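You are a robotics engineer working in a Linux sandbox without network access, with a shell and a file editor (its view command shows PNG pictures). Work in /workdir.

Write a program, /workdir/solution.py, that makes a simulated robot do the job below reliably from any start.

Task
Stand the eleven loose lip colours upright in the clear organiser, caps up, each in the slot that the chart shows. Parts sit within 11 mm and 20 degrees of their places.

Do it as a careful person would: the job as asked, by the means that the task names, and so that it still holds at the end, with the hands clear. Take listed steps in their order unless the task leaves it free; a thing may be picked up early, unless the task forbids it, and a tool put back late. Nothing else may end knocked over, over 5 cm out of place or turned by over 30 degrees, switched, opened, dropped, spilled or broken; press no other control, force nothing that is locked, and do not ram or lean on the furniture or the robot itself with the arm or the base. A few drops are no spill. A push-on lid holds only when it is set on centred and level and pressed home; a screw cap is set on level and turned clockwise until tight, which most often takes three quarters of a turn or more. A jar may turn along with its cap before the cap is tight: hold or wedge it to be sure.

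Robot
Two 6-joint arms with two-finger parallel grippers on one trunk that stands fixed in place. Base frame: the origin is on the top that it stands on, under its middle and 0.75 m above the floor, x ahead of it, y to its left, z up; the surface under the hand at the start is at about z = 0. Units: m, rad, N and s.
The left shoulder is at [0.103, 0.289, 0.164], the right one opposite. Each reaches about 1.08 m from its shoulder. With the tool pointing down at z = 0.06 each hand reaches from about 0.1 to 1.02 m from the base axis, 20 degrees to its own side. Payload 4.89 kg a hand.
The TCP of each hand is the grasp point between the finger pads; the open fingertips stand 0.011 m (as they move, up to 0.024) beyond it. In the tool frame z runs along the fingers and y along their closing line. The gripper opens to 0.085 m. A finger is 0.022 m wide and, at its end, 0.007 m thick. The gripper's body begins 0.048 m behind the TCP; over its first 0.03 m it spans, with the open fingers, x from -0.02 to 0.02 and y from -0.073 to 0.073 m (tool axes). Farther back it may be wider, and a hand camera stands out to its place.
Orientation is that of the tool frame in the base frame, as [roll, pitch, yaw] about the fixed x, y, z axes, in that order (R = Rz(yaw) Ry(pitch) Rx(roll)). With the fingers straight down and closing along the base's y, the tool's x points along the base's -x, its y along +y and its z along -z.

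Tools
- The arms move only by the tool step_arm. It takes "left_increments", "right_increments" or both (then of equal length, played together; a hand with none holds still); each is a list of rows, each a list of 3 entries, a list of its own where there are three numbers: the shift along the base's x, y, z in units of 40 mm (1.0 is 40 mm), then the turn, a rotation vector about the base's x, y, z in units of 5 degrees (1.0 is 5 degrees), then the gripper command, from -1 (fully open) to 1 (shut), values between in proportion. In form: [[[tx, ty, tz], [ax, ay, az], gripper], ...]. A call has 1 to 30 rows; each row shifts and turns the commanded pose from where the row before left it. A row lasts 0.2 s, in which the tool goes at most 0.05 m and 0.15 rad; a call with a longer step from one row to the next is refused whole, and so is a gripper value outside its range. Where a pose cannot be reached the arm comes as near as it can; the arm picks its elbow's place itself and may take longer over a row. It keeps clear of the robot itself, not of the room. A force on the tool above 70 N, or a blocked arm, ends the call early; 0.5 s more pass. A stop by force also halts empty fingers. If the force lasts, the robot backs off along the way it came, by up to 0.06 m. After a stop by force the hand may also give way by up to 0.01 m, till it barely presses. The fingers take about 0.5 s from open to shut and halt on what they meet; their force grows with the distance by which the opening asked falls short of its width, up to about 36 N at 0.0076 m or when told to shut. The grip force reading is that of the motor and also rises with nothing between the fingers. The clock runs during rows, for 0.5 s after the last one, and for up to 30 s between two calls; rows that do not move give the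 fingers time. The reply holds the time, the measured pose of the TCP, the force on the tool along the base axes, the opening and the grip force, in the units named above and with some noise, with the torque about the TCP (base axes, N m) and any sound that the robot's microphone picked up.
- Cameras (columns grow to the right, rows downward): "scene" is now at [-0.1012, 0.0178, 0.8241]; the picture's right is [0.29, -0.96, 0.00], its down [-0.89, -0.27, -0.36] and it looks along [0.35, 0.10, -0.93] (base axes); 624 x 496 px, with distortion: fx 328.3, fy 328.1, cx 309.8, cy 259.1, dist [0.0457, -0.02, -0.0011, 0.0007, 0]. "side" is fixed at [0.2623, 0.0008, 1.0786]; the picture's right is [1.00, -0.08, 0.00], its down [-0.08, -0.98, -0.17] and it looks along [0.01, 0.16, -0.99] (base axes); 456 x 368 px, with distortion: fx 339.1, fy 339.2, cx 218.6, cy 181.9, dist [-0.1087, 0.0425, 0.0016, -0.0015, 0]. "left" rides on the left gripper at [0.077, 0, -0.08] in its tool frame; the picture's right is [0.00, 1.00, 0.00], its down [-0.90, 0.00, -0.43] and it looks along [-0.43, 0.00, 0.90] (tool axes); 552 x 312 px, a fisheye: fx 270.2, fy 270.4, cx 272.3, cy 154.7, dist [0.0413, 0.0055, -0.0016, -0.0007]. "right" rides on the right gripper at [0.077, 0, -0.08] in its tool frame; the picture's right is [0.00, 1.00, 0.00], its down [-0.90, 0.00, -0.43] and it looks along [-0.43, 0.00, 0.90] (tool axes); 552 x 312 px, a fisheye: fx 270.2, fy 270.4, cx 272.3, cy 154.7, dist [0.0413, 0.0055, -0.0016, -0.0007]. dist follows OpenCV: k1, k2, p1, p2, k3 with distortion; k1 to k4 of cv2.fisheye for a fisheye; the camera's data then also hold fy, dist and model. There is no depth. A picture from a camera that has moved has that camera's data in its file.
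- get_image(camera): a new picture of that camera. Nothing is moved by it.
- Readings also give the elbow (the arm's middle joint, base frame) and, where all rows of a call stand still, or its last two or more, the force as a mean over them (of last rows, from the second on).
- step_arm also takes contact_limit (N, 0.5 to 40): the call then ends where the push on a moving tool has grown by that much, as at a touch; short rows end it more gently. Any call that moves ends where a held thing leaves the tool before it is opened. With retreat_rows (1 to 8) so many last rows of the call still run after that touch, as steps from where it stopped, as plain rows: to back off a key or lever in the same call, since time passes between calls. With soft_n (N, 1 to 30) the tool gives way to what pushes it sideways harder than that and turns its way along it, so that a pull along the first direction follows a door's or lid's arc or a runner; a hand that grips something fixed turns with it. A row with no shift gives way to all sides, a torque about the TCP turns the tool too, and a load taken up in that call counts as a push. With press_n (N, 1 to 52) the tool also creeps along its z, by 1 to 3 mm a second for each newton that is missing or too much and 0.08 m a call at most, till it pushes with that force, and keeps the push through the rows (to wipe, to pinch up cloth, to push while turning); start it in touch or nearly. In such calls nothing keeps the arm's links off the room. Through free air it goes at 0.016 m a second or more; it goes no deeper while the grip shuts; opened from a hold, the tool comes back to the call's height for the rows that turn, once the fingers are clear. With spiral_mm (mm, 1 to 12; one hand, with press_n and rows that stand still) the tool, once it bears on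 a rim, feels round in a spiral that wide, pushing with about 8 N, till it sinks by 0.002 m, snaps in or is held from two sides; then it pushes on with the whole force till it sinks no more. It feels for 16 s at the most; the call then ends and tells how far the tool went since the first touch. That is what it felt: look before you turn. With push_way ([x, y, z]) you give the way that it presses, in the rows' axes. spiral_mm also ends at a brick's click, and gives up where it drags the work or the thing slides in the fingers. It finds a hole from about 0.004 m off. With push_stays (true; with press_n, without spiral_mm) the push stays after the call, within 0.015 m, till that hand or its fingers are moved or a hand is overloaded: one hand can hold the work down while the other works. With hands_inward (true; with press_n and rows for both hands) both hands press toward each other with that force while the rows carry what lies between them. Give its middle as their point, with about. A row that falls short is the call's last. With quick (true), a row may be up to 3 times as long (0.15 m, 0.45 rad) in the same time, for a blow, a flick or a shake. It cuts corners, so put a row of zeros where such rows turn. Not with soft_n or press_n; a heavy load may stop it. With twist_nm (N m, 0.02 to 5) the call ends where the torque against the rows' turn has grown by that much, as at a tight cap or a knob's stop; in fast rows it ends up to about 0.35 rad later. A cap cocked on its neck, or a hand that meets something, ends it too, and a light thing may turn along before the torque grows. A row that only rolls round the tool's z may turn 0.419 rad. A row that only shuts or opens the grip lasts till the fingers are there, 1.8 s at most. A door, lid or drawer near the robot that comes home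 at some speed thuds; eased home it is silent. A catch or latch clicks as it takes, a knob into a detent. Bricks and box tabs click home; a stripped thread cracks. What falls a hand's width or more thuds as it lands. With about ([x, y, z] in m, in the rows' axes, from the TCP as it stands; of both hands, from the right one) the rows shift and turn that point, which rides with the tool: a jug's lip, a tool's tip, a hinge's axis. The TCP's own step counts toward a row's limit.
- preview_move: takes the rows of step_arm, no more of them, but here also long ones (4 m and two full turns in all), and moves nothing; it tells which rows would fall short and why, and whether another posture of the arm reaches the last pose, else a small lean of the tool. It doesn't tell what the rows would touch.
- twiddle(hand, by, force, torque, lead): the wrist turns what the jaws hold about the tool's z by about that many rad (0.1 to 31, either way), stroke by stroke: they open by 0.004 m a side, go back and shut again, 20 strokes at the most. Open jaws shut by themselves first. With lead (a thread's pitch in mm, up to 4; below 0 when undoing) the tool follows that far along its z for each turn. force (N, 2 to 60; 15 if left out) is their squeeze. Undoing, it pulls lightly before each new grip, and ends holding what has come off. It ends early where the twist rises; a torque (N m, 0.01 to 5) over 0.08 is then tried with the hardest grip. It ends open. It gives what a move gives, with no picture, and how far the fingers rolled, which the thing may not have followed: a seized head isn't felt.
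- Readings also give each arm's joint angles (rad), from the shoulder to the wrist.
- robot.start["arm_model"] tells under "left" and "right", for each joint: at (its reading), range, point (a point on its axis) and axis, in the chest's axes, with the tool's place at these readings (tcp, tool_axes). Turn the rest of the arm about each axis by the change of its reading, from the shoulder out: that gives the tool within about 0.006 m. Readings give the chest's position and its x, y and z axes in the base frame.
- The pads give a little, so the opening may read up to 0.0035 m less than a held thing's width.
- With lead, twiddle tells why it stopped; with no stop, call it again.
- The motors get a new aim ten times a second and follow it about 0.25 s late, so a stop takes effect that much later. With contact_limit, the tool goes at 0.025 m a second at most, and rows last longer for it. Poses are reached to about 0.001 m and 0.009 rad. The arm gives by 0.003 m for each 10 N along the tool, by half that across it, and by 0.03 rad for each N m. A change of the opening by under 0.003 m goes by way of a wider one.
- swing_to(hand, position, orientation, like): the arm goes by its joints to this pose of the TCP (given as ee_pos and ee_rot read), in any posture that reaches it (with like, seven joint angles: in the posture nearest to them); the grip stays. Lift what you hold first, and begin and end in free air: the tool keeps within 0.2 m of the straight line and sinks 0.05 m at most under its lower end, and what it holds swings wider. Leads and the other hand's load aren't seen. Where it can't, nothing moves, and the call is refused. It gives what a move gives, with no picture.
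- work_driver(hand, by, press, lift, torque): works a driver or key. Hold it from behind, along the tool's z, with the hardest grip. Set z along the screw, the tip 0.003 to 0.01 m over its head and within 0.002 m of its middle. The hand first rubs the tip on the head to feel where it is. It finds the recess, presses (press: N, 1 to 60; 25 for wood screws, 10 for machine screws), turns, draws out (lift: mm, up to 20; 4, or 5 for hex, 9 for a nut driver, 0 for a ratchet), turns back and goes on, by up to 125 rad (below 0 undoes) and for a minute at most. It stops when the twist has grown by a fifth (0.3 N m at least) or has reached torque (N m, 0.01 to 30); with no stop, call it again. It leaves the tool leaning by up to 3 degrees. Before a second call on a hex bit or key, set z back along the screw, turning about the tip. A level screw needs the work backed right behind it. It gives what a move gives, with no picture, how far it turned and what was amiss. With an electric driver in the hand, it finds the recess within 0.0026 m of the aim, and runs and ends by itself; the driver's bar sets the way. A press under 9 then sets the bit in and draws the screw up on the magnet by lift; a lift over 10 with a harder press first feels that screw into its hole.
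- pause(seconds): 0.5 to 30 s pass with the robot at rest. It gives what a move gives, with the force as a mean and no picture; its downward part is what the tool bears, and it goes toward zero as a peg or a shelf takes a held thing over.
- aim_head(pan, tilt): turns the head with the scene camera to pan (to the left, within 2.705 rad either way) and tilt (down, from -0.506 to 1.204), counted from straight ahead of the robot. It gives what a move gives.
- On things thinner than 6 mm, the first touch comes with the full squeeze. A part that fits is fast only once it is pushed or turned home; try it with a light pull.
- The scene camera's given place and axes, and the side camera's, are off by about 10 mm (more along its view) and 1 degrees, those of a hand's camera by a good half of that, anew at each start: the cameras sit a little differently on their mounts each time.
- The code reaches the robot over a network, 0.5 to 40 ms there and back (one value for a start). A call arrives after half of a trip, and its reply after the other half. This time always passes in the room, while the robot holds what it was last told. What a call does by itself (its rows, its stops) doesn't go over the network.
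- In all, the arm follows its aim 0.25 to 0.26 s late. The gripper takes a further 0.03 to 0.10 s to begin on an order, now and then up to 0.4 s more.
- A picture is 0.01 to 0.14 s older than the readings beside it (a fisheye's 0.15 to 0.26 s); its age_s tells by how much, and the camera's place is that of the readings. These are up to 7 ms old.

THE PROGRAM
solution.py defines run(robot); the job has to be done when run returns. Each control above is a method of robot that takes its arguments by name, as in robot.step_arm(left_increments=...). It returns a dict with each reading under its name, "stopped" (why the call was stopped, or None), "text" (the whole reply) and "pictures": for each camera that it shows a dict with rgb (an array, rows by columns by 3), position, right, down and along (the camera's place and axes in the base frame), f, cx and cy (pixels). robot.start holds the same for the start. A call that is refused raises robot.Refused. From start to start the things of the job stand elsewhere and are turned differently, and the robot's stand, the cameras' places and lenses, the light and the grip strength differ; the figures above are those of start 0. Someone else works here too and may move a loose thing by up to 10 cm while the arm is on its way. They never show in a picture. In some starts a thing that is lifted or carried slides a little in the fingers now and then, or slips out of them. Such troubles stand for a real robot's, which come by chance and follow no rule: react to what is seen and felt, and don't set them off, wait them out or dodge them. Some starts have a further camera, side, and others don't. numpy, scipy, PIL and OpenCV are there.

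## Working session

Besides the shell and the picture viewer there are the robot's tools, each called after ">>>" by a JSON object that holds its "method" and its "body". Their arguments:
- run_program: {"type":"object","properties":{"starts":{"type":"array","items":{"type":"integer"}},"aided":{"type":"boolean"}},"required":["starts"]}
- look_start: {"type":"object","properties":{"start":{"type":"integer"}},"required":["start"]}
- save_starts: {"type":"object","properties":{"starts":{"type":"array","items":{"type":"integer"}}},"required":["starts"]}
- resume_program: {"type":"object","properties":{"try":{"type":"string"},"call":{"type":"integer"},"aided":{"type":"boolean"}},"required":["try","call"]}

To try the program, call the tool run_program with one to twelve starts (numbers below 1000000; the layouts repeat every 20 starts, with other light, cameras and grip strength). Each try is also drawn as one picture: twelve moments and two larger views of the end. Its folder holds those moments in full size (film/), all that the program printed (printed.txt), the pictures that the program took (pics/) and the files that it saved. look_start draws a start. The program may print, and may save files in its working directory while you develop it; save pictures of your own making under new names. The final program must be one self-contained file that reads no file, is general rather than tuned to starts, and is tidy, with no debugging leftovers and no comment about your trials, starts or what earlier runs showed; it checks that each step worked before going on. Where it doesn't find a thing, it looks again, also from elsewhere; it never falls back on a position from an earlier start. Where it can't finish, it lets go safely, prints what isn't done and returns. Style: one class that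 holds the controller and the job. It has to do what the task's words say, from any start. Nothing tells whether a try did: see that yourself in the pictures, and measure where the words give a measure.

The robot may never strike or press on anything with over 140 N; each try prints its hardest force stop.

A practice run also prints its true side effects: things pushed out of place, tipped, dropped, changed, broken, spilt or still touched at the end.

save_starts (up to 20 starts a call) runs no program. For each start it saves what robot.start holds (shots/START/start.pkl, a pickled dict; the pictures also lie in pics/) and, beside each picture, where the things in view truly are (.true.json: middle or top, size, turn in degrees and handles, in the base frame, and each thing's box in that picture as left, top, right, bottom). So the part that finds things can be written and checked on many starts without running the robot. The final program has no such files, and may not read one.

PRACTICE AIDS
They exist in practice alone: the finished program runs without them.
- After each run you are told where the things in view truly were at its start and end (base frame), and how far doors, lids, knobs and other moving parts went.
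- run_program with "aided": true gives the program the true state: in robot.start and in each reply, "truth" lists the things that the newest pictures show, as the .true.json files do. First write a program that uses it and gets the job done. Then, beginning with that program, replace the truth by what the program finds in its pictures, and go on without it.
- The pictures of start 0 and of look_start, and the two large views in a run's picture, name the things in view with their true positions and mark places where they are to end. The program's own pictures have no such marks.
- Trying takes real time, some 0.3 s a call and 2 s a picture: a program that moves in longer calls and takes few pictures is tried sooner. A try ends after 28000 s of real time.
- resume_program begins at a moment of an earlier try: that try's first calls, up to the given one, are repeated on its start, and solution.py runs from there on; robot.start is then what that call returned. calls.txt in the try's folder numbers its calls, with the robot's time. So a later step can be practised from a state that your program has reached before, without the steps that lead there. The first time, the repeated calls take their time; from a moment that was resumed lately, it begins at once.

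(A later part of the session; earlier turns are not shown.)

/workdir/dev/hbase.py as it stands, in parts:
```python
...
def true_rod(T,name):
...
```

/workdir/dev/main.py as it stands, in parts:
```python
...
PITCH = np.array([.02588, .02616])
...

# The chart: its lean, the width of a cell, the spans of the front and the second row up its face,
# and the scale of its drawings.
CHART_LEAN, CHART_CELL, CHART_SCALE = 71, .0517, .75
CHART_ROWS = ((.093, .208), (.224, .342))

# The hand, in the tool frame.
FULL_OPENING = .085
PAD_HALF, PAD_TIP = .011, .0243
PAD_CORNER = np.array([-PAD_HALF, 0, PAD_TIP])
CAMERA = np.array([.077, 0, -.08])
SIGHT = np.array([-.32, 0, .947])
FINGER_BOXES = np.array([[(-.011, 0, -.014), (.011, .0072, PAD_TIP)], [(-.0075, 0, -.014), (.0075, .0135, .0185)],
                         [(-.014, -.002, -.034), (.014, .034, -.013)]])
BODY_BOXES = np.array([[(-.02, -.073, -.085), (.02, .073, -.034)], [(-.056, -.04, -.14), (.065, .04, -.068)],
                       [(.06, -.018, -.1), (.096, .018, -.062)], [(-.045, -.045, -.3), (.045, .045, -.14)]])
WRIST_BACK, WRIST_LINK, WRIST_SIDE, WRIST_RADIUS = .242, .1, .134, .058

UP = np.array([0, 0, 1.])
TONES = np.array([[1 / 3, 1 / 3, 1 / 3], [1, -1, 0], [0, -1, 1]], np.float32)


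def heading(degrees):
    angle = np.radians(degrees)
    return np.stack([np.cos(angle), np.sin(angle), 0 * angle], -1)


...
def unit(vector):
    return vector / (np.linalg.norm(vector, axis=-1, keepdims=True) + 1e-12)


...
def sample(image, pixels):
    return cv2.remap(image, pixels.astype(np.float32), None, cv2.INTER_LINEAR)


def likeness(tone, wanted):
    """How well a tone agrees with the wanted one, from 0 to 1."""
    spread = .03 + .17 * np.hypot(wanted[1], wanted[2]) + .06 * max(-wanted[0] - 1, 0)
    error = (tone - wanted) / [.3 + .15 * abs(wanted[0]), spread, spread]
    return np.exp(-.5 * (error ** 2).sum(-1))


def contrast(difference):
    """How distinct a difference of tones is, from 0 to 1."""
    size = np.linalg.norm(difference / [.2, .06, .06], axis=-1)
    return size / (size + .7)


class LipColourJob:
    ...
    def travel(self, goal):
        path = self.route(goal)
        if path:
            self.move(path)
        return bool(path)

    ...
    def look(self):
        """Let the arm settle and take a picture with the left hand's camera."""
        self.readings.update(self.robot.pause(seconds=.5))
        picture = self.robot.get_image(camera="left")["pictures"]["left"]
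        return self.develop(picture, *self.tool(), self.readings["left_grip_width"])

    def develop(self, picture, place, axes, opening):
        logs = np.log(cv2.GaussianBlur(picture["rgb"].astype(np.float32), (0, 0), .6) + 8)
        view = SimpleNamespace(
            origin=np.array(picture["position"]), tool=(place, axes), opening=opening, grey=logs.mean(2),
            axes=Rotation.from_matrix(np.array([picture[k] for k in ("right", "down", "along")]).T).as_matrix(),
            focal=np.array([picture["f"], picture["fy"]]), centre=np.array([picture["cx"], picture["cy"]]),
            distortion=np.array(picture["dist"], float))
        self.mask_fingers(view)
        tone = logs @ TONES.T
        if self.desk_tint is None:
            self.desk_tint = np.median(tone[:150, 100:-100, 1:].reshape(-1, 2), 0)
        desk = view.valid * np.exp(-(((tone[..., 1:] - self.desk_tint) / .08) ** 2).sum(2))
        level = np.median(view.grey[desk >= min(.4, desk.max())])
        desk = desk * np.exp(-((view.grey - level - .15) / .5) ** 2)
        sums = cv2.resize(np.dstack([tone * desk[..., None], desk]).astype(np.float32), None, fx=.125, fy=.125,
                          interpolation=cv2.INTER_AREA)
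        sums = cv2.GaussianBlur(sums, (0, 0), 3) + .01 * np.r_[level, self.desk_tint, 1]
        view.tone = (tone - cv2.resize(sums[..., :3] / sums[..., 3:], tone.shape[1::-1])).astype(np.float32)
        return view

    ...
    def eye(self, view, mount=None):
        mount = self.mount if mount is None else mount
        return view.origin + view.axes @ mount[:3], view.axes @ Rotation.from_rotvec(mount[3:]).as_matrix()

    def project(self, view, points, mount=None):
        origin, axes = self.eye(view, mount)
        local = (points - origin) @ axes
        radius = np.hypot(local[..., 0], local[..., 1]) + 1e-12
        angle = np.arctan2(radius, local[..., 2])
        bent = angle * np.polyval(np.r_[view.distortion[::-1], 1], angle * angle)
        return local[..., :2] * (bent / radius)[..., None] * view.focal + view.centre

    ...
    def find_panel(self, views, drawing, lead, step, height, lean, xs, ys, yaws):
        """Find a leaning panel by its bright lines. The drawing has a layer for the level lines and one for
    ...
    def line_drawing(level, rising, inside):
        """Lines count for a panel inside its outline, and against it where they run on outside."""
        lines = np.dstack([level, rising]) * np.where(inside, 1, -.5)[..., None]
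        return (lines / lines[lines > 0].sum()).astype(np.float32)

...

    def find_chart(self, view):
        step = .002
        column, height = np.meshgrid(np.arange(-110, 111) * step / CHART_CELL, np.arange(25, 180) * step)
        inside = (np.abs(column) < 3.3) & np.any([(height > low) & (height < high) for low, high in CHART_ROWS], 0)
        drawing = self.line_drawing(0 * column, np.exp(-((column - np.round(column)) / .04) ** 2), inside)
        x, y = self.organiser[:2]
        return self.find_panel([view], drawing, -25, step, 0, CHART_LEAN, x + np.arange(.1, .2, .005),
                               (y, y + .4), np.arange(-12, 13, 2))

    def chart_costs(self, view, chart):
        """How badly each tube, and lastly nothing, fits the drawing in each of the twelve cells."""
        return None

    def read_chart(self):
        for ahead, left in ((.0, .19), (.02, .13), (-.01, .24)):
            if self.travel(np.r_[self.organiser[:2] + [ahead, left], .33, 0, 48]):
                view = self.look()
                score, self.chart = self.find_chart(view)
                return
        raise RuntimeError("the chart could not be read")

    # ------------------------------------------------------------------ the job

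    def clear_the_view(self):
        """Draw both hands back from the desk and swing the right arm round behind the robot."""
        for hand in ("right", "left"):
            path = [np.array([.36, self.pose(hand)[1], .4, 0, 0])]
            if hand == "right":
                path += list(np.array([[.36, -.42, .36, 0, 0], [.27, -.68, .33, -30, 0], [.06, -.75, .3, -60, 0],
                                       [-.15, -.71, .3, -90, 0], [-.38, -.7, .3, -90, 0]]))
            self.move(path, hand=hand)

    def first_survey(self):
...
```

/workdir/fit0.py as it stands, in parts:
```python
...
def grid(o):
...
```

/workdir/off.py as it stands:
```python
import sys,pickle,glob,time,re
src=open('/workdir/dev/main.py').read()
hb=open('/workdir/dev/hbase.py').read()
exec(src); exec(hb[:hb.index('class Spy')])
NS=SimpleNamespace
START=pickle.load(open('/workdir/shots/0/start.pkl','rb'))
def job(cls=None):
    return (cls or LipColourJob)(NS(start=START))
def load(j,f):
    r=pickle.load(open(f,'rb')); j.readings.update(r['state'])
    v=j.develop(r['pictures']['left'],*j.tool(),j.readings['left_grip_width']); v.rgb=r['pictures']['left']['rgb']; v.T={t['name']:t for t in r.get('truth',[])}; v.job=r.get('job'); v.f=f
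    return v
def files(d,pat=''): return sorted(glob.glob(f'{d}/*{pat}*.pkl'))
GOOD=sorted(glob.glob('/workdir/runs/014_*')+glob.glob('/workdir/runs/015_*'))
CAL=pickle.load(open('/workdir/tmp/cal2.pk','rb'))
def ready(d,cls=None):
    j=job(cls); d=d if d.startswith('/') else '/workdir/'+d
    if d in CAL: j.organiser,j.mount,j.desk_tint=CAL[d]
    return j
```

View /workdir/tmp/a.png

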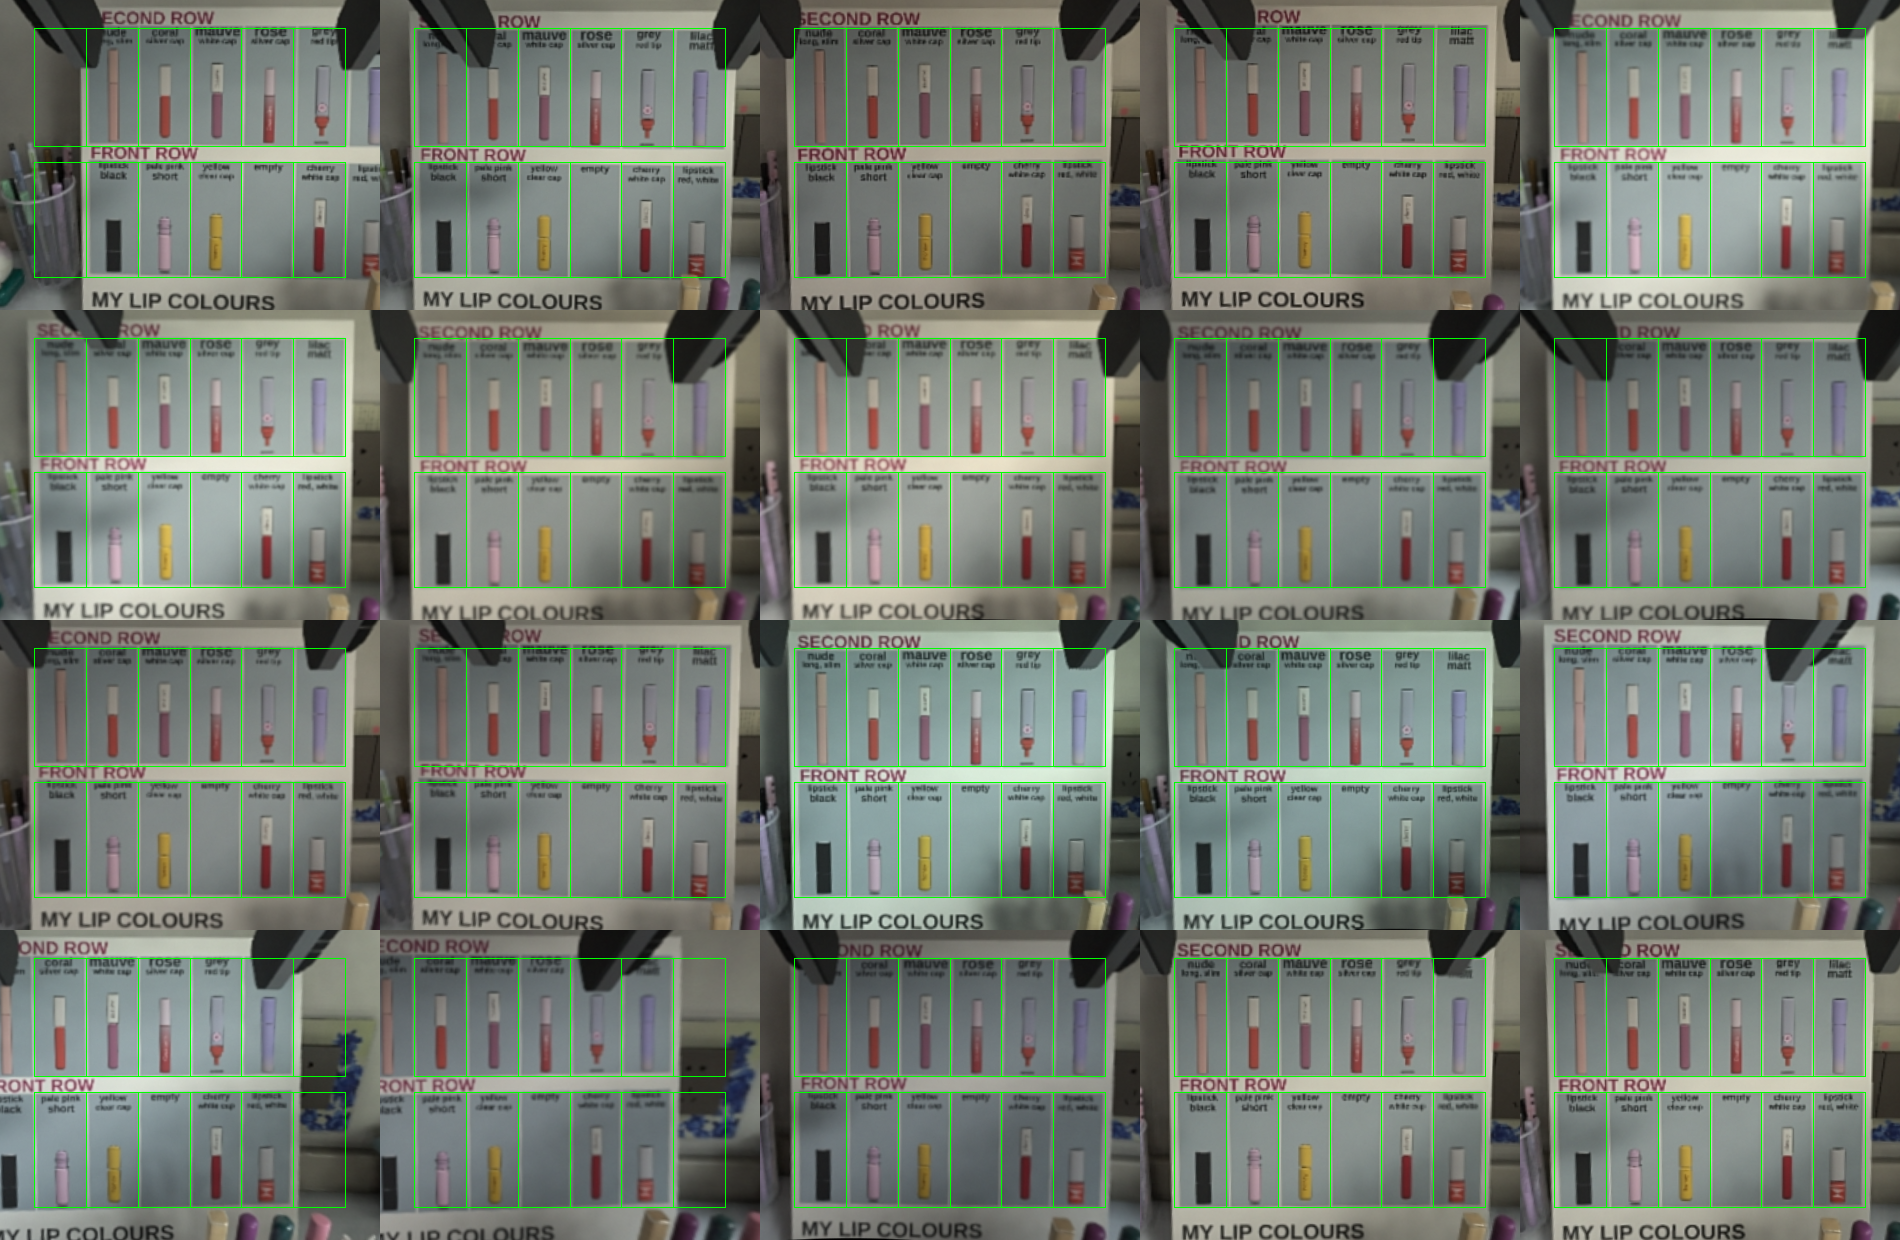

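```bash
cd /workdir && python - <<'E'
s=open('dev/main.py').read()
old=s[s.index("    def find_chart(self"):s.index("    # ------------------------------------------------------------------ the job")]
new='''    def find_chart(self, view):
        step = .002
        column, height = np.meshgrid(np.arange(-85, 86) * step / CHART_CELL, np.arange(25, 185) * step)
        inside = (np.abs(column) < 2.5) & np.any([(height > low) & (height < high) for low, high in CHART_ROWS], 0)
        drawing = self.line_drawing(0 * column, np.exp(-((column - np.round(column)) / .04) ** 2), inside)
        x, y = self.organiser[:2]
        return self.find_panel([view], drawing, -25, step, 0, CHART_LEAN, x + np.arange(.1, .18, .005),
                               (y - .05, y + .35), np.arange(-10, 11, 2))

    def chart_profiles(self, view, chart):
        """The tone up the middle of each cell, against the cell's margins, and where it could be seen."""
        x, y, yaw, rise = chart
        rising = heading(yaw) * np.cos(np.radians(CHART_LEAN)) + UP * np.sin(np.radians(CHART_LEAN))
        across, heights = np.meshgrid([-.018, -.015, -.002, 0, .002, .015, .018], CHART_HEIGHTS * CHART_SCALE)
        profiles, seen = [], []
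        for (low, _), column in product(CHART_ROWS, range(6)):
            pixels = self.project(view, [x, y, rise] + (low + CHART_FOOT + heights)[..., None] * rising
                                  + ((2.5 - column) * CHART_CELL + across)[..., None] * heading(yaw + 90))
            tone = sample(view.raw, pixels)
            profiles.append(tone[:, 2:5].mean(1) - np.median(tone[:, [0, 1, 5, 6]], 1))
            seen.append(sample(view.valid, pixels).min(1))
        return np.array(profiles), np.array(seen)

    def read_chart(self):
        for ahead, left in ((.0, .19), (.02, .13), (-.01, .24)):
            if self.travel(np.r_[self.organiser[:2] + [ahead, left], .33, 0, 48]):
                view = self.look()
                score, self.chart = self.find_chart(view)
                return
        raise RuntimeError("the chart could not be read")

'''
s=s.replace(old,new)
s=s.replace("CHART_LEAN, CHART_CELL, CHART_SCALE = 71, .0517, .75","CHART_LEAN, CHART_CELL, CHART_SCALE, CHART_FOOT = 71, .0517, .77, .003\nCHART_HEIGHTS = np.arange(.002, .118, .004)")
s=s.replace("        tone = logs @ TONES.T\n","        tone = view.raw = logs @ TONES.T\n")
open('dev/main.py','w').write(s)
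E
cat > t.py <<'E'
from off import *
np.set_printoptions(linewidth=220,precision=2,suppress=True)
P=[];S=[]
for d in GOOD:
  j=ready(d)
  for f in files(d)[7:9]:
    v=load(j,f); sc,c=j.find_chart(v); p,s=j.chart_profiles(v,c); P.append(p); S.append(s); print(d[-7:],round(sc,2),c*[1e3,1e3,1,1e3])
pickle.dump((P,S),open('tmp/prof.pk','wb'))
P=np.array(P); M=np.median(P,0); 
for k in range(12):
    print(k); print(M[k,::2].T)
E
python t.py
```

```text
start16 0.57 [457.02 100.87   0.     1.89]
start16 0.59 [461.37  50.87   0.     0.  ]
start17 0.62 [428.73  48.59   4.    -3.78]
start17 0.61 [429.38  48.64   4.    -1.89]
start22 0.59 [483.63  70.22   2.    -3.78]
start22 0.59 [482.91  72.19   2.    -5.67]
start23 0.59 [425.91  40.51   0.    -1.89]
start23 0.59 [425.26  40.51   0.    -3.78]
start24 0.59 [475.02  42.45  -2.    -3.78]
start24 0.58 [475.02  42.45  -2.    -3.78]
start26 0.58 [480.8   74.43  -2.    -5.67]
start26 0.56 [477.17  76.39  -2.    -1.89]
start27 0.6 [471.07  52.65  -2.    -1.89]
start27 0.57 [470.44 102.64   0.    -1.89]
start28 0.59 [471.14 -49.7    2.    -3.78]
start28 0.56 [470.42 -47.73   2.    -5.67]
start29 0.56 [484.15 -78.15   0.    -5.67]
start29 0.56 [471.92 -30.14   6.    -1.89]
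start30 0.58 [486.21  40.12   2.     0.  ]
start30 0.61 [486.21  40.12   2.     0.  ]
0
[[-0.83 -1.18 -1.18 -1.13 -1.17 -1.18 -1.17 -1.17 -0.68  0.01  0.01  0.01  0.01  0.   -0.  ]
 [ 0.03  0.05  0.05  0.05  0.05  0.05  0.05  0.05  0.04  0.01  0.    0.    0.    0.   -0.  ]
 [-0.01 -0.01 -0.   -0.   -0.   -0.   -0.01 -0.   -0.01  0.    0.    0.    0.    0.    0.  ]]
1
[[-0.25  0.09  0.08  0.09  0.09  0.1  -0.01 -0.11 -0.01 -0.01  0.    0.   -0.    0.   -0.  ]
 [ 0.11  0.22  0.23  0.22  0.22  0.22  0.21  0.2   0.2   0.05 -0.   -0.   -0.   -0.   -0.  ]
 [ 0.02  0.07  0.07  0.07  0.07  0.07  0.07  0.09  0.09  0.02 -0.   -0.    0.   -0.   -0.  ]]
2
[[-0.05 -0.22 -0.26 -0.28 -0.31 -0.23 -0.19 -0.17 -0.17 -0.1  -0.    0.    0.    0.    0.  ]
 [ 0.03  0.24  0.26  0.27  0.27  0.24  0.23  0.22  0.22  0.2   0.01 -0.   -0.   -0.    0.  ]
 [-0.04 -0.71 -0.81 -0.8  -0.8  -0.81 -0.7  -0.71 -0.71 -0.6  -0.01 -0.    0.   -0.    0.  ]]
3
[[-0.    0.   -0.   -0.01 -0.01 -0.    0.   -0.    0.    0.    0.    0.    0.    0.    0.  ]
 [ 0.    0.    0.    0.   -0.   -0.    0.    0.    0.   -0.    0.    0.    0.    0.    0.  ]
 [-0.   -0.    0.    0.   -0.    0.   -0.   -0.   -0.   -0.   -0.   -0.   -0.    0.    0.  ]]
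4
[[-0.01 -0.63 -0.66 -0.67 -0.66 -0.67 -0.67 -0.68  0.15  0.09  0.1   0.14  0.02  0.    0.  ]
 [ 0.02  0.75  0.95  0.95  0.96  0.96  0.97  0.91  0.09  0.08  0.08  0.07  0.05  0.    0.  ]
 [-0.    0.06  0.09  0.09  0.09  0.09  0.1   0.07 -0.05 -0.05 -0.05 -0.05 -0.05 -0.    0.  ]]
5
[[-0.26 -0.06 -0.03 -0.27  0.13  0.15  0.14  0.15  0.15 -0.07  0.   -0.   -0.01 -0.   -0.01]
 [ 0.47  0.53  0.44  0.59  0.09  0.08  0.08  0.08  0.07  0.02  0.   -0.    0.    0.   -0.  ]
 [-0.06 -0.07 -0.06 -0.06 -0.02 -0.02 -0.02 -0.02 -0.02 -0.01  0.   -0.    0.    0.    0.  ]]
6
[[-0.02  0.03  0.03  0.04  0.04  0.03  0.04  0.03  0.04  0.03  0.05  0.06  0.07  0.07  0.07]
 [ 0.12  0.24  0.24  0.25  0.24  0.24  0.24  0.24  0.24  0.23  0.21  0.21  0.2   0.2   0.2 ]
 [-0.03 -0.06 -0.06 -0.06 -0.06 -0.06 -0.06 -0.06 -0.06 -0.06 -0.07 -0.07 -0.07 -0.07 -0.07]]
7
[[ 0.   -0.41 -0.39 -0.39 -0.39 -0.38 -0.38 -0.36  0.16  0.18  0.17  0.18  0.16 -0.    0.  ]
 [ 0.01  0.46  0.72  0.72  0.72  0.71  0.71  0.67  0.12  0.09  0.09  0.09  0.09  0.01  0.  ]
 [-0.   -0.06 -0.09 -0.09 -0.09 -0.09 -0.09 -0.09 -0.06 -0.06 -0.06 -0.06 -0.05 -0.    0.  ]]
8
[[-0.   -0.38 -0.3  -0.3  -0.31 -0.3  -0.3  -0.3  -0.13  0.13  0.11  0.11  0.16 -0.05  0.  ]
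 [ 0.    0.32  0.41  0.41  0.4   0.4   0.4   0.4   0.2   0.08  0.08  0.08  0.07  0.02  0.  ]
 [ 0.    0.08  0.14  0.13  0.13  0.13  0.13  0.13  0.02 -0.06 -0.05 -0.06 -0.05 -0.02 -0.  ]]
9
[[-0.24 -0.53 -0.44 -0.37 -0.31 -0.26 -0.22 -0.19  0.06  0.1   0.09  0.09 -0.05 -0.    0.  ]
 [ 0.22  0.71  0.63  0.57  0.48  0.38  0.32  0.24  0.14  0.14  0.14  0.13  0.07  0.   -0.  ]
 [-0.    0.01  0.    0.    0.    0.01  0.02  0.02  0.01  0.01  0.01  0.01  0.01 -0.   -0.  ]]
10
[[-0.2  -0.06 -0.3  -0.49 -0.44 -0.04 -0.01 -0.04 -0.03 -0.03 -0.03 -0.03 -0.03 -0.    0.  ]
 [ 0.01  0.09  0.35  0.62  0.58  0.13  0.18  0.06  0.05  0.05  0.05  0.05  0.05  0.    0.  ]
 [-0.01 -0.01 -0.04 -0.09 -0.05  0.06  0.07  0.06  0.06  0.06  0.06  0.06  0.05  0.   -0.  ]]
11
[[-0.08 -0.06 -0.07 -0.1  -0.11 -0.1  -0.1  -0.1  -0.13 -0.1  -0.1  -0.11 -0.15  0.    0.  ]
 [ 0.05  0.11  0.1   0.1   0.1   0.09  0.1   0.1   0.1   0.09  0.1   0.1   0.06  0.    0.  ]
 [ 0.01  0.04  0.11  0.18  0.19  0.19  0.19  0.19  0.2   0.22  0.22  0.22  0.12  0.    0.  ]]
```

```bash
cd /workdir && python - <<'E'
s=open('dev/main.py').read()
old=s[s.index("    def chart_profiles(self"):s.index("    # ------------------------------------------------------------------ the job")]
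new='''    def chart_slots(self, view, chart):
        """Give each tube the cell whose drawing is most like it; tells the worst misfit and the slots."""
        x, y, yaw, rise = chart
        rising = heading(yaw) * np.cos(np.radians(CHART_LEAN)) + UP * np.sin(np.radians(CHART_LEAN))
        across, heights = np.meshgrid([-.018, -.015, -.002, 0, .002, .015, .018], CHART_HEIGHTS)
        slots, drawn = list(product(range(2), range(6))), []
        for row, column in slots:
            pixels = self.project(view, [x, y, rise] + (CHART_ROWS[row][0] + heights)[..., None] * rising
                                  + ((2.5 - column) * CHART_CELL + across)[..., None] * heading(yaw + 90))
            tone = sample(view.raw, pixels)
            tone = tone[:, 2:5].mean(1) - np.median(tone[:, [0, 1, 5, 6]], 1)
            drawn.append(tone.reshape(2, -1, 3).mean(1).ravel() + 1 - sample(view.valid, pixels).min())
        weights = np.tile([.5, 1, 1], 2)
        misfits = cdist(weights * ([DRAWINGS[tube.name] for tube in self.tubes] + [[0] * 6]), weights * drawn)
        tubes, cells = linear_sum_assignment(misfits ** 2)
        return misfits[tubes, cells].max(), [slots[cell] for cell in cells]

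    def read_chart(self):
        for ahead, left, tilt in ((0, .16, 48), (0, .1, 54), (-.02, .22, 54), (-.03, .14, 42)):
            if not self.travel(np.r_[self.organiser[:2] + [ahead, left], .33, 0, tilt]):
                continue
            view = self.look()
            found = self.find_chart(view)[1]
            charts = [found + np.r_[cells * CHART_CELL * heading(found[2] + 90), 0] for cells in (0, 1, -1)]
            (misfit, slots), chart = min(((self.chart_slots(view, chart), chart) for chart in charts),
                                         key=lambda entry: entry[0][0])
            if misfit < .4:
                self.chart = chart
                for tube, slot in zip(self.tubes, slots):
                    tube.slot = slot
                return
        raise RuntimeError("the chart could not be read")

    # ------------------------------------------------------------------ finding tubes

    def probe(self, view, tube, feet, axes):
        """For places of a tube: a function that reads the picture at points along, across and on top of it,
        how far the tube points at the camera, and the camera's distance."""
        sight = self.eye(view)[0] - feet - axes * tube.length / 2
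        facing = (unit(sight) * axes).sum(1)
        toward = unit(unit(sight) - axes * facing[:, None])
        frames = np.stack([axes, np.cross(axes, toward), toward], 1)

        def read(along, across, height):
            local = np.stack(np.broadcast_arrays(along, across, height), -1)
            pixels = self.project(view, feet[:, None] + local.reshape(len(local), -1, 3) @ frames)
            shape = (len(feet),) + local.shape[1:-1]
            return sample(view.tone, pixels).reshape(shape + (3,)), sample(view.valid, pixels).reshape(shape)

        return read, facing, np.linalg.norm(sight, axis=1)

    def match(self, view, tube, feet, axes, gap):
        """How well a tube at each of these places explains a picture, and how much that picture counts.
        Its bands must have their tones and edges, and the steps between them must be there."""
        read, facing, distance = self.probe(view, tube, feet, axes)
        logs = total = seen = 0
        for low, high, width, *wanted in tube.bands:
            count, inner = int(np.clip((high - low) / (4 * gap), 2, 9)), min(gap, .3 * width)
            across = np.array([-1, -1, 0, 1, 1]) * width / 2 + np.array([-1, 1, 0, -1, 1]) * inner
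            tone, valid = read(low + (high - low) * (np.arange(count)[None, :, None] + .5) / count, across,
                               .7 * np.sqrt(np.maximum(width ** 2 / 4 - across ** 2, 0)))
            valid = valid[..., 1:4].min(2)
            edges = np.sqrt(contrast(tone[:, :, [0, 4]] - tone[:, :, [1, 3]]).prod(2))
            score = (likeness(tone[:, :, 1:4].mean(2), np.array(wanted)) * (.25 + .75 * edges) * valid).sum(1)
            weight = valid.mean(1) * np.sqrt(high - low)
            logs, total = logs + weight * np.log(score / (valid.sum(1) + 1e-6) + .02), total + weight
            seen = seen + valid.mean(1) * (high - low) / (tube.bands[:, 1] - tube.bands[:, 0]).sum()
        sideways = np.sqrt(np.maximum(1 - facing ** 2, 0))
        joints = np.r_[tube.bands[:, 0], tube.bands[-1, 1]][:, None, None]
        radii = np.r_[tube.bands[:, 2], tube.bands[-1, 2]][:, None, None] / 2
        outline = np.ones((len(feet),) + radii.shape)
        outline[facing < 0, 0] = outline[facing > 0, -1] = -1
        tone, valid = read(joints + (gap / np.maximum(sideways, .3))[:, None, None, None] * [[-1], [1]],
                           radii * [-.45, 0, .45], .7 * radii * outline)
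        steps = np.diff(np.pad(tube.bands[:, 3:], ((1, 1), (0, 0))), axis=0) * [.3, 1, 1]
        found = np.diff(tone.mean(3), axis=2)[:, :, 0] * [.3, 1, 1]
        there = np.maximum((found * steps).sum(2) / ((steps ** 2).sum(1) + 1e-6), 0)
        weights = np.maximum(contrast(steps / [.3, 1, 1]) ** 2, np.r_[.15, np.zeros(len(steps) - 2), .15])
        ends = np.where(valid.min((2, 3)) > .99, 1.5 * there / (there + .5), .5) @ weights / weights.sum()
        return (np.exp(logs / (total + 1e-9)) * (.5 + .5 * np.minimum(ends, 1)),
                np.clip((seen - .45) / .45, 0, 1) * np.clip((sideways - .15) / .35, 0, 1) * (.2 / distance) ** 2)

    def rate(self, views, tube, feet, axes, gap=.001):
        scores, weights = np.array([self.match(view, tube, feet, axes, gap) for view in views]).transpose(1, 0, 2)
        return (scores * weights).sum(0) / np.maximum(weights.sum(0), .3)

    def refine(self, views, tube, foot, axis, shifts, swings=(), steps=(.002, .001, .0005, .00025)):
        """Climb to the best match by shifting the tube, and swinging its ends, along the directions given."""
        moves = np.array(list(product((0, -1, 1), repeat=len(shifts) + len(swings))), float)
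        moves = np.vstack([moves, np.outer([2, -2, 4, -4], np.eye(moves.shape[1])[0])])
        shift, swing = moves[:, :len(shifts)] @ shifts, moves[:, len(shifts):] @ np.reshape(swings, (-1, 3))
        half = tube.length / 2
        for step in steps:
            for _ in range(8):
                axes = unit(half * axis + step * swing)
                feet = foot + half * (axis - axes) + step * shift
                scores = self.rate(views, tube, feet, axes, max(.001, 1.2 * step))
                foot, axis = feet[scores.argmax()], axes[scores.argmax()]
                if scores.argmax() == 0:
                    break
        return SimpleNamespace(score=scores.max(), foot=foot, axis=axis, middle=foot + half * axis)

    def refine_on_desk(self, views, tube, foot, axis, **options):
        if axis[2] > .5:
            return self.refine(views, tube, foot * [1, 1, 0], UP, np.eye(3)[:2], **options)
        side = np.cross(UP, axis)
        return self.refine(views, tube, np.r_[foot[:2], tube.radius], axis, [axis, side], [side], **options)

    def on_open_desk(self, points):
        """Whether points are on the part of the desk where loose tubes can be."""
        ahead, left = (points[:, :2] - self.organiser[:2]).T
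        return ((ahead > -.38) & (ahead < .14) & (np.abs(left - .02) < .43)
                & ((ahead < 0) | (np.abs(left) > 3 * PITCH[1])))

    def sightings(self, views, tube):
        """The places, lying or standing, where the pictures may show a tube; the best comes first."""
        low, high, _, *key = max(tube.bands, key=lambda band: np.hypot(*band[4:]) + max(-band[3] - 1, 0))
        turns, along = [grid.ravel() for grid in np.meshgrid(np.arange(0, 360, 6), np.arange(low + .002, high, .005))]
        rough = []
        for view in views:
            like = cv2.GaussianBlur((likeness(view.tone, np.array(key)) * view.valid).astype(np.float32), (0, 0), 2.5)
            peaks = np.argwhere((like == cv2.dilate(like, np.ones((15, 15)))) & (like > .15))
            if not len(peaks):
                continue
            origin, rays = self.eye(view)[0], self.rays(view, peaks[np.argsort(-like[tuple(peaks.T)]), ::-1])
            rays = rays[rays[:, 2] < -.3]
            drops = -rays / rays[:, 2:]
            for drop in drops[self.on_open_desk(origin + drops * (origin[2] - .02))][:12]:
                lying = origin + drop * (origin[2] - tube.radius) - along[:, None] * heading(turns)
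                standing = (origin + drop * (origin[2] - np.arange(low, high + .004, .003)[:, None])) * [1, 1, 0]
                for feet, axes in ((lying, heading(turns)), (standing, np.tile(UP, (len(standing), 1)))):
                    best = self.rate([view], tube, feet, axes, .0025).argmax()
                    rough.append((feet[best], axes[best]))
        found = []
        if rough:
            feet, axes = np.array(rough).transpose(1, 0, 2)
            scores = self.rate(views, tube, feet, axes, .0025) * self.on_open_desk(feet + axes * tube.length / 2)
            while len(found) < 8 and scores.max() > .06:
                foot, axis = feet[scores.argmax()], axes[scores.argmax()]
                scores[(np.linalg.norm(feet - foot, axis=1) < .012) & (axes @ axis > .97)] = 0
                found.append(self.refine_on_desk(views, tube, foot, axis, steps=(.002, .001)))
        return sorted(found, key=lambda sighting: -sighting.score)

'''
s=s.replace(old,new)
old=s[s.index("# The chart: its lean"):s.index("# The hand, in the tool")]
new='''# The chart: its lean, the width of a cell, the spans of the front and the second row up its face,
# and the tones of each drawing in two stretches above the foot of its cell.
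CHART_LEAN, CHART_CELL = 71, .0517
CHART_ROWS = ((.09, .205), (.221, .339))
CHART_HEIGHTS = np.r_[np.linspace(.016, .028, 5), np.linspace(.038, .047, 5)]
DRAWINGS = {
    "red and white lipstick": (-.15, .5, -.06, .15, .08, -.02),
    "black lipstick": (-1.16, .05, 0, -1.17, .05, 0),
    "yellow gloss": (-.27, .26, -.8, -.2, .23, -.75),
    "pale pink gloss": (.08, .22, .07, .05, .22, .07),
    "lilac gloss": (-.08, .1, .14, -.1, .1, .19),
    "grey gloss": (-.4, .48, -.06, -.02, .15, .06),
    "rose gloss": (-.4, .6, 0, -.24, .35, .01),
    "mauve gloss": (-.3, .41, .13, -.3, .4, .13),
    "coral gloss": (-.39, .72, -.09, -.38, .71, -.09),
    "nude gloss": (.03, .24, -.06, .03, .24, -.06),
    "cherry gloss": (-.66, .95, .09, -.67, .96, .09),
}

'''
s=s.replace(old,new)
open('dev/main.py','w').write(s)
E
cat > t.py <<'E'
from off import *
np.set_printoptions(linewidth=220,precision=2,suppress=True)
for d in GOOD:
  j=ready(d)
  for f in files(d)[7:9]:
    v=load(j,f); found=j.find_chart(v)[1]
    charts = [found + np.r_[cells * CHART_CELL * heading(found[2] + 90), 0] for cells in (0, 1, -1)]
    R=[j.chart_slots(v,c) for c in charts]; print(d[-7:],np.array([r[0] for r in R]),''.join('%d%d '%s for s in min(R)[1]))
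E
python t.py
```

```text
start16 [0.08 0.37 0.82] 05 00 02 01 15 14 13 12 11 10 04 03 
start16 [0.11 0.35 0.84] 05 00 02 01 15 14 13 12 11 10 04 03 
start17 [0.08 0.37 0.6 ] 05 00 02 01 15 14 13 12 11 10 04 03 
start17 [0.13 0.35 0.76] 05 00 02 01 15 14 13 12 11 10 04 03 
start22 [0.12 0.35 0.66] 05 00 02 01 15 14 13 12 11 10 04 03 
start22 [0.12 0.35 0.62] 05 00 02 01 15 14 13 12 11 10 04 03 
start23 [2.05 1.9  1.94] 14 01 03 10 04 13 12 11 05 02 15 00 
start23 [0.1  0.37 0.74] 05 00 02 01 15 14 13 12 11 10 04 03 
start24 [0.1  0.59 0.71] 05 00 02 01 15 14 13 12 11 10 04 03 
start24 [0.08 0.37 0.8 ] 05 00 02 01 15 14 13 12 11 10 04 03 
start26 [0.1  0.35 0.64] 05 00 02 01 15 14 13 12 11 10 04 03 
start26 [0.09 0.35 0.79] 05 00 02 01 15 14 13 12 11 10 04 03 
start27 [0.12 0.37 0.62] 05 00 02 01 15 14 13 12 11 10 04 03 
start27 [0.35 0.54 0.23] 05 00 02 01 15 14 13 12 11 10 04 03 
start28 [0.07 0.34 0.81] 05 00 02 01 15 14 13 12 11 10 04 03 
start28 [0.09 0.55 0.78] 05 00 02 01 15 14 13 12 11 10 04 03 
start29 [0.82 0.23 0.82] 05 00 02 01 15 14 13 12 11 10 04 03 
start29 [0.15 0.36 0.66] 05 00 02 01 15 14 13 12 11 10 04 03 
start30 [0.09 0.43 0.81] 05 00 02 01 15 14 13 12 11 10 04 03 
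start30 [0.11 0.38 0.82] 05 00 02 01 15 14 13 12 11 10 04 03 
```

```bash
cd /workdir && sed -i 's/if misfit < .4:/if misfit < .28:/' dev/main.py && cat > t.py <<'E'
from off import *
from multiprocessing import Pool
cv2.setNumThreads(1)
def one(d):
    j=ready(d); F=files(d); V=[load(j,f) for f in F[:4]+[F[9]]]; T={}
    for f in F: T.update({t['name']:t for t in pickle.load(open(f,'rb'))['truth']})
    out=d[-7:]; t0=time.time()
    truth={t.name:true_rod(T,t.name) for t in j.tubes}; mid={t.name:truth[t.name][0]+truth[t.name][1]*t.length/2 for t in j.tubes}
    for t in j.tubes:
        S=j.sightings(V,t); out+='\n  %-7s'%t.name.split()[0]
        for s in S[:4]:
            n=min(mid,key=lambda n:np.linalg.norm(mid[n]-s.middle)); e=np.linalg.norm(mid[n]-s.middle)
            lab=n.split()[0] if e<.03 else '(%.2f,%.2f,%s)'%(*s.middle[:2],'U' if s.axis[2]>.5 else 'L')
            if n==t.name and e<.03: lab='OK%.1f/%.0f'%(e*1e3,np.degrees(np.arccos(min(1,s.axis@truth[n][1]))))
            out+=' %.2f %-12s'%(s.score,lab)
    return out+' t=%.0f'%(time.time()-t0)
with Pool(2) as p:
    for o in p.imap(one,GOOD[int(sys.argv[1]):int(sys.argv[2])]): print(o)
E
OMP_NUM_THREADS=1 python t.py 0 6; cp t.py t_sight.py
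```

```text
start16
  red     0.35 OK0.6/0      0.21 (0.37,0.27,L) 0.20 (0.26,0.14,L) 0.20 (0.26,0.14,L)
  black   0.28 OK0.3/0      0.28 OK0.4/0      0.16 (0.11,-0.40,L) 0.16 (0.11,-0.38,L)
  yellow  0.27 OK3.2/0      0.27 OK3.7/0      0.25 OK2.1/179    0.16 OK8.9/179   
  pale    0.43 OK1.9/0      0.35 OK3.8/174    0.25 rose         0.21 rose        
  lilac   0.21 OK2.9/3      0.15 (0.26,0.31,L) 0.15 (0.39,0.32,L) 0.13 (0.32,0.32,L)
  grey    0.44 OK1.0/1      0.20 (0.25,0.31,L) 0.17 (0.21,0.32,L) 0.15 rose        
  rose    0.32 OK1.3/0      0.31 OK1.3/0      0.25 OK12.4/0     0.11 (0.23,0.32,L)
  mauve   0.60 OK1.0/0      0.36 cherry       0.27 OK29.6/179   0.19 coral       
  coral   0.44 OK1.2/3      0.26 rose         0.21 cherry       0.12 rose        
  nude    0.49 OK0.8/0      0.49 OK0.6/0      0.46 OK1.3/180    0.12 (0.21,0.32,L)
  cherry  0.43 OK1.3/0      0.26 coral        0.22 red          0.21 (0.27,0.17,L) t=19
start17
  red     0.41 OK1.8/0      0.19 (0.34,0.32,L) 0.18 (0.30,0.30,L) 0.18 (0.15,0.31,L)
  black   0.28 OK1.2/0      0.19 OK10.3/0     0.16 OK26.4/90    0.16 OK26.3/90   
  yellow  0.20 OK2.3/0      0.19 OK2.7/179    0.16 (0.34,-0.38,L) 0.13 (0.33,-0.40,L)
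  pale    0.47 OK1.1/1      0.35 OK2.9/178    0.24 mauve        0.23 nude        
  lilac   0.38 OK2.2/0      0.17 (0.21,0.31,L) 0.15 (0.33,0.32,L) 0.12 (0.28,0.32,L)
  grey    0.38 OK1.0/0      0.38 OK0.6/2      0.18 (0.19,0.30,L) 0.16 rose        
  rose    0.16 OK1.0/1      0.12 (0.17,0.33,L) 0.09 (0.17,0.32,L) 0.08 (0.33,-0.52,L)
  mauve   0.45 OK0.8/1      0.45 cherry       0.28 coral        0.23 OK29.3/180  
  coral   0.34 OK0.3/2      0.18 (0.33,-0.52,U) 0.18 cherry       0.12 rose        
  nude    0.51 OK1.3/0      0.51 OK1.4/0      0.49 OK1.0/180    0.48 OK1.4/180   
  cherry  0.37 OK1.0/1      0.29 coral        0.18 coral        0.18 (0.17,0.34,L) t=20
start22
  red     0.19 (0.25,0.14,L) 0.19 (0.24,0.14,L) 0.19 (0.24,0.14,L) 0.18 (0.34,0.28,L)
  black   0.26 OK1.1/0      0.16 (0.24,-0.04,L) 0.16 (0.23,-0.04,L) 0.15 (0.12,-0.38,U)
  yellow  0.23 OK2.9/1      0.22 OK2.4/180    0.13 (0.24,0.22,U) 0.11 (0.39,-0.39,L)
  pale    0.38 OK1.5/1      0.33 OK3.7/174    0.23 rose         0.23 rose        
  lilac   0.24 OK2.0/1      0.15 (0.26,0.31,L) 0.13 (0.31,0.32,L) 0.11 OK5.9/177   
  grey    0.35 OK0.8/1      0.20 (0.24,0.31,L) 0.16 (0.23,0.33,L) 0.15 (0.25,0.15,L)
  rose    0.25 OK0.9/1      0.25 OK0.8/1      0.12 (0.22,0.33,L) 0.11 (0.22,0.32,L)
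  mauve   0.48 OK0.9/0      0.32 cherry       0.22 OK29.0/176   0.19 coral       
  coral   0.41 OK0.9/1      0.23 rose         0.22 cherry       0.15 rose        
  nude    0.45 OK1.0/0      0.45 OK1.4/0      0.43 OK1.3/180    0.43 OK1.2/180   
  cherry  0.38 OK1.3/1      0.24 coral        0.23 OK29.0/180   0.20 (0.23,0.31,L) t=22
start23
  red     0.29 OK2.3/0      0.18 (0.22,0.14,L) 0.18 (0.21,0.14,L) 0.17 (0.20,0.14,L)
  black   0.34 (0.12,-0.00,L) 0.34 (0.12,-0.00,L) 0.33 OK1.2/0      0.28 (0.12,-0.04,L)
  yellow  0.19 OK2.8/1      0.18 OK2.1/179    0.17 (0.34,-0.39,L) 0.15 (0.34,-0.38,L)
  pale    0.43 OK2.3/1      0.32 OK4.6/178    0.30 rose         0.26 rose        
  lilac   0.28 OK2.2/1      0.17 (0.21,0.31,L) 0.16 (0.33,0.32,L) 0.13 (0.27,0.32,L)
  grey    0.32 OK0.5/2      0.32 OK1.0/2      0.17 (0.19,0.31,L) 0.14 (0.21,0.16,L)
  rose    0.16 OK13.2/0     0.15 OK1.4/0      0.11 (0.17,0.33,L) 0.10 (0.17,0.32,L)
  mauve   0.45 cherry       0.43 OK0.9/1      0.26 coral        0.21 OK29.6/176  
  coral   0.29 OK1.3/3      0.21 cherry       0.14 rose         0.13 (0.19,0.28,L)
  nude    0.47 OK0.6/0      0.47 OK0.5/0      0.47 OK0.8/0      0.44 OK0.7/180   
  cherry  0.36 OK0.6/1      0.27 coral        0.22 (0.18,0.31,L) 0.22 (0.18,0.31,L) t=21
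start24
  red     0.24 OK1.1/0      0.20 (0.25,0.14,U) 0.18 (0.25,0.17,L) 0.18 rose        
  black   0.25 OK1.4/0      0.19 (0.11,-0.37,U) 0.19 (0.11,-0.37,U) 0.18 (0.10,-0.37,L)
  yellow  0.23 OK2.4/0      0.23 OK2.2/0      0.22 OK2.8/180    0.18 (0.39,-0.38,L)
  pale    0.40 OK1.5/0      0.31 OK2.7/176    0.26 rose         0.26 rose        
  lilac   0.27 OK2.6/0      0.17 (0.26,0.31,L) 0.16 (0.38,0.32,L) 0.14 (0.32,0.32,L)
  grey    0.32 OK0.5/1      0.17 (0.24,0.30,L) 0.15 (0.23,0.33,L) 0.15 (0.24,0.31,L)
  rose    0.29 OK1.0/0      0.13 (0.23,0.32,L) 0.11 (0.22,0.33,L) 0.10 (0.23,0.32,U)
  mauve   0.45 OK0.9/1      0.36 cherry       0.26 coral        0.23 OK28.7/179  
  coral   0.35 OK0.7/1      0.22 rose         0.21 cherry       0.13 (0.44,-0.52,L)
  nude    0.45 OK0.8/1      0.45 OK0.8/1      0.43 OK1.4/179    0.43 OK0.9/179   
  cherry  0.42 OK0.9/0      0.26 coral        0.21 rose         0.21 OK28.4/179   t=22
start26
  red     0.34 OK1.3/0      0.21 (0.43,0.27,L) 0.20 (0.39,0.25,L) 0.19 (0.40,0.23,L)
  black   0.32 OK0.7/0      0.18 (0.23,0.00,L) 0.18 (0.23,0.00,L) 0.16 OK28.1/90   
  yellow  0.28 OK2.5/0      0.28 OK3.8/0      0.27 OK1.8/180    0.18 OK7.3/179   
  pale    0.39 OK2.3/2      0.33 OK4.3/175    0.26 rose         0.22 mauve       
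  lilac   0.25 OK2.2/1      0.17 (0.39,0.32,L) 0.16 (0.26,0.31,L) 0.12 (0.29,0.31,L)
  grey    0.40 OK0.8/1      0.20 (0.25,0.31,L) 0.16 (0.41,0.22,L) 0.15 (0.28,0.14,L)
  rose    0.28 OK1.4/1      0.13 (0.23,0.32,L) 0.11 (0.22,0.33,L) 0.11 (0.22,0.32,L)
  mauve   0.50 OK1.0/1      0.33 cherry       0.23 coral        0.22 OK29.3/179  
  coral   0.43 OK0.5/2      0.20 cherry       0.18 rose         0.18 rose        
  nude    0.48 OK0.9/1      0.48 OK0.5/1      0.48 OK0.9/1      0.47 OK0.7/179   
  cherry  0.47 OK1.4/0      0.27 coral        0.23 (0.24,-0.07,L) 0.20 rose         t=22
```

```bash
cd /workdir && cat > t.py <<'E'
from off import *
np.set_printoptions(linewidth=220,precision=2,suppress=True)
D={}
for d in GOOD:
    j=ready(d); F=files(d); V=[load(j,f) for f in F]; T={}
    for v in V: T.update(v.T)
    for t in j.tubes:
        foot,axis=true_rod(T,t.name)
        for k,v in enumerate(V):
            own=('_'+t.name.split()[0]+'_') in v.f
            if not(own or k in(0,1,2,3,9)): continue
            read,facing,dist=j.probe(v,t,foot[None],axis[None])
            S,A=np.meshgrid(np.arange(-8,128,.5)/1e3,np.arange(-16,16.1,.5)/1e3)
            tone,valid=read(S[None],A[None],.7*np.sqrt(np.maximum(t.radius**2-A**2,0))[None]*((S>0)&(S<t.length)))
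            if valid[0][(abs(A)<t.radius)&(S>0)&(S<t.length)].min()>.99 and abs(facing[0])<.85: D.setdefault(t.name,[]).append((d[-2:],own,dist[0],tone[0]))
pickle.dump(D,open('tmp/strips.pk','wb'))
INV=np.linalg.inv(TONES)
def rgb(t): return np.clip(np.exp(t@INV.T)*135-8,0,255).astype(np.uint8)[...,::-1]
rows=[]
for n,L in D.items():
    own=[x for x in L if x[1]]; far=[x for x in L if not x[1]]; print(n,len(own),len(far))
    ims=[rgb(np.median([x[3] for x in own],0)),rgb(np.median([x[3] for x in far],0))]+[rgb(x[3]) for x in own[1::2][:3]]+[rgb(x[3]) for x in far[2::5][:2]]
    rows.append(np.hstack(ims))
cv2.imwrite('tmp/a.png',cv2.resize(np.vstack(rows),None,fx=1,fy=1.3))
E
python t.py
```

```text
red and white lipstick 20 19
black lipstick 20 18
yellow gloss 10 26
pale pink gloss 9 37
lilac gloss 9 30
grey gloss 10 30
rose gloss 10 30
mauve gloss 10 30
coral gloss 9 33
nude gloss 9 28
cherry gloss 9 31
```

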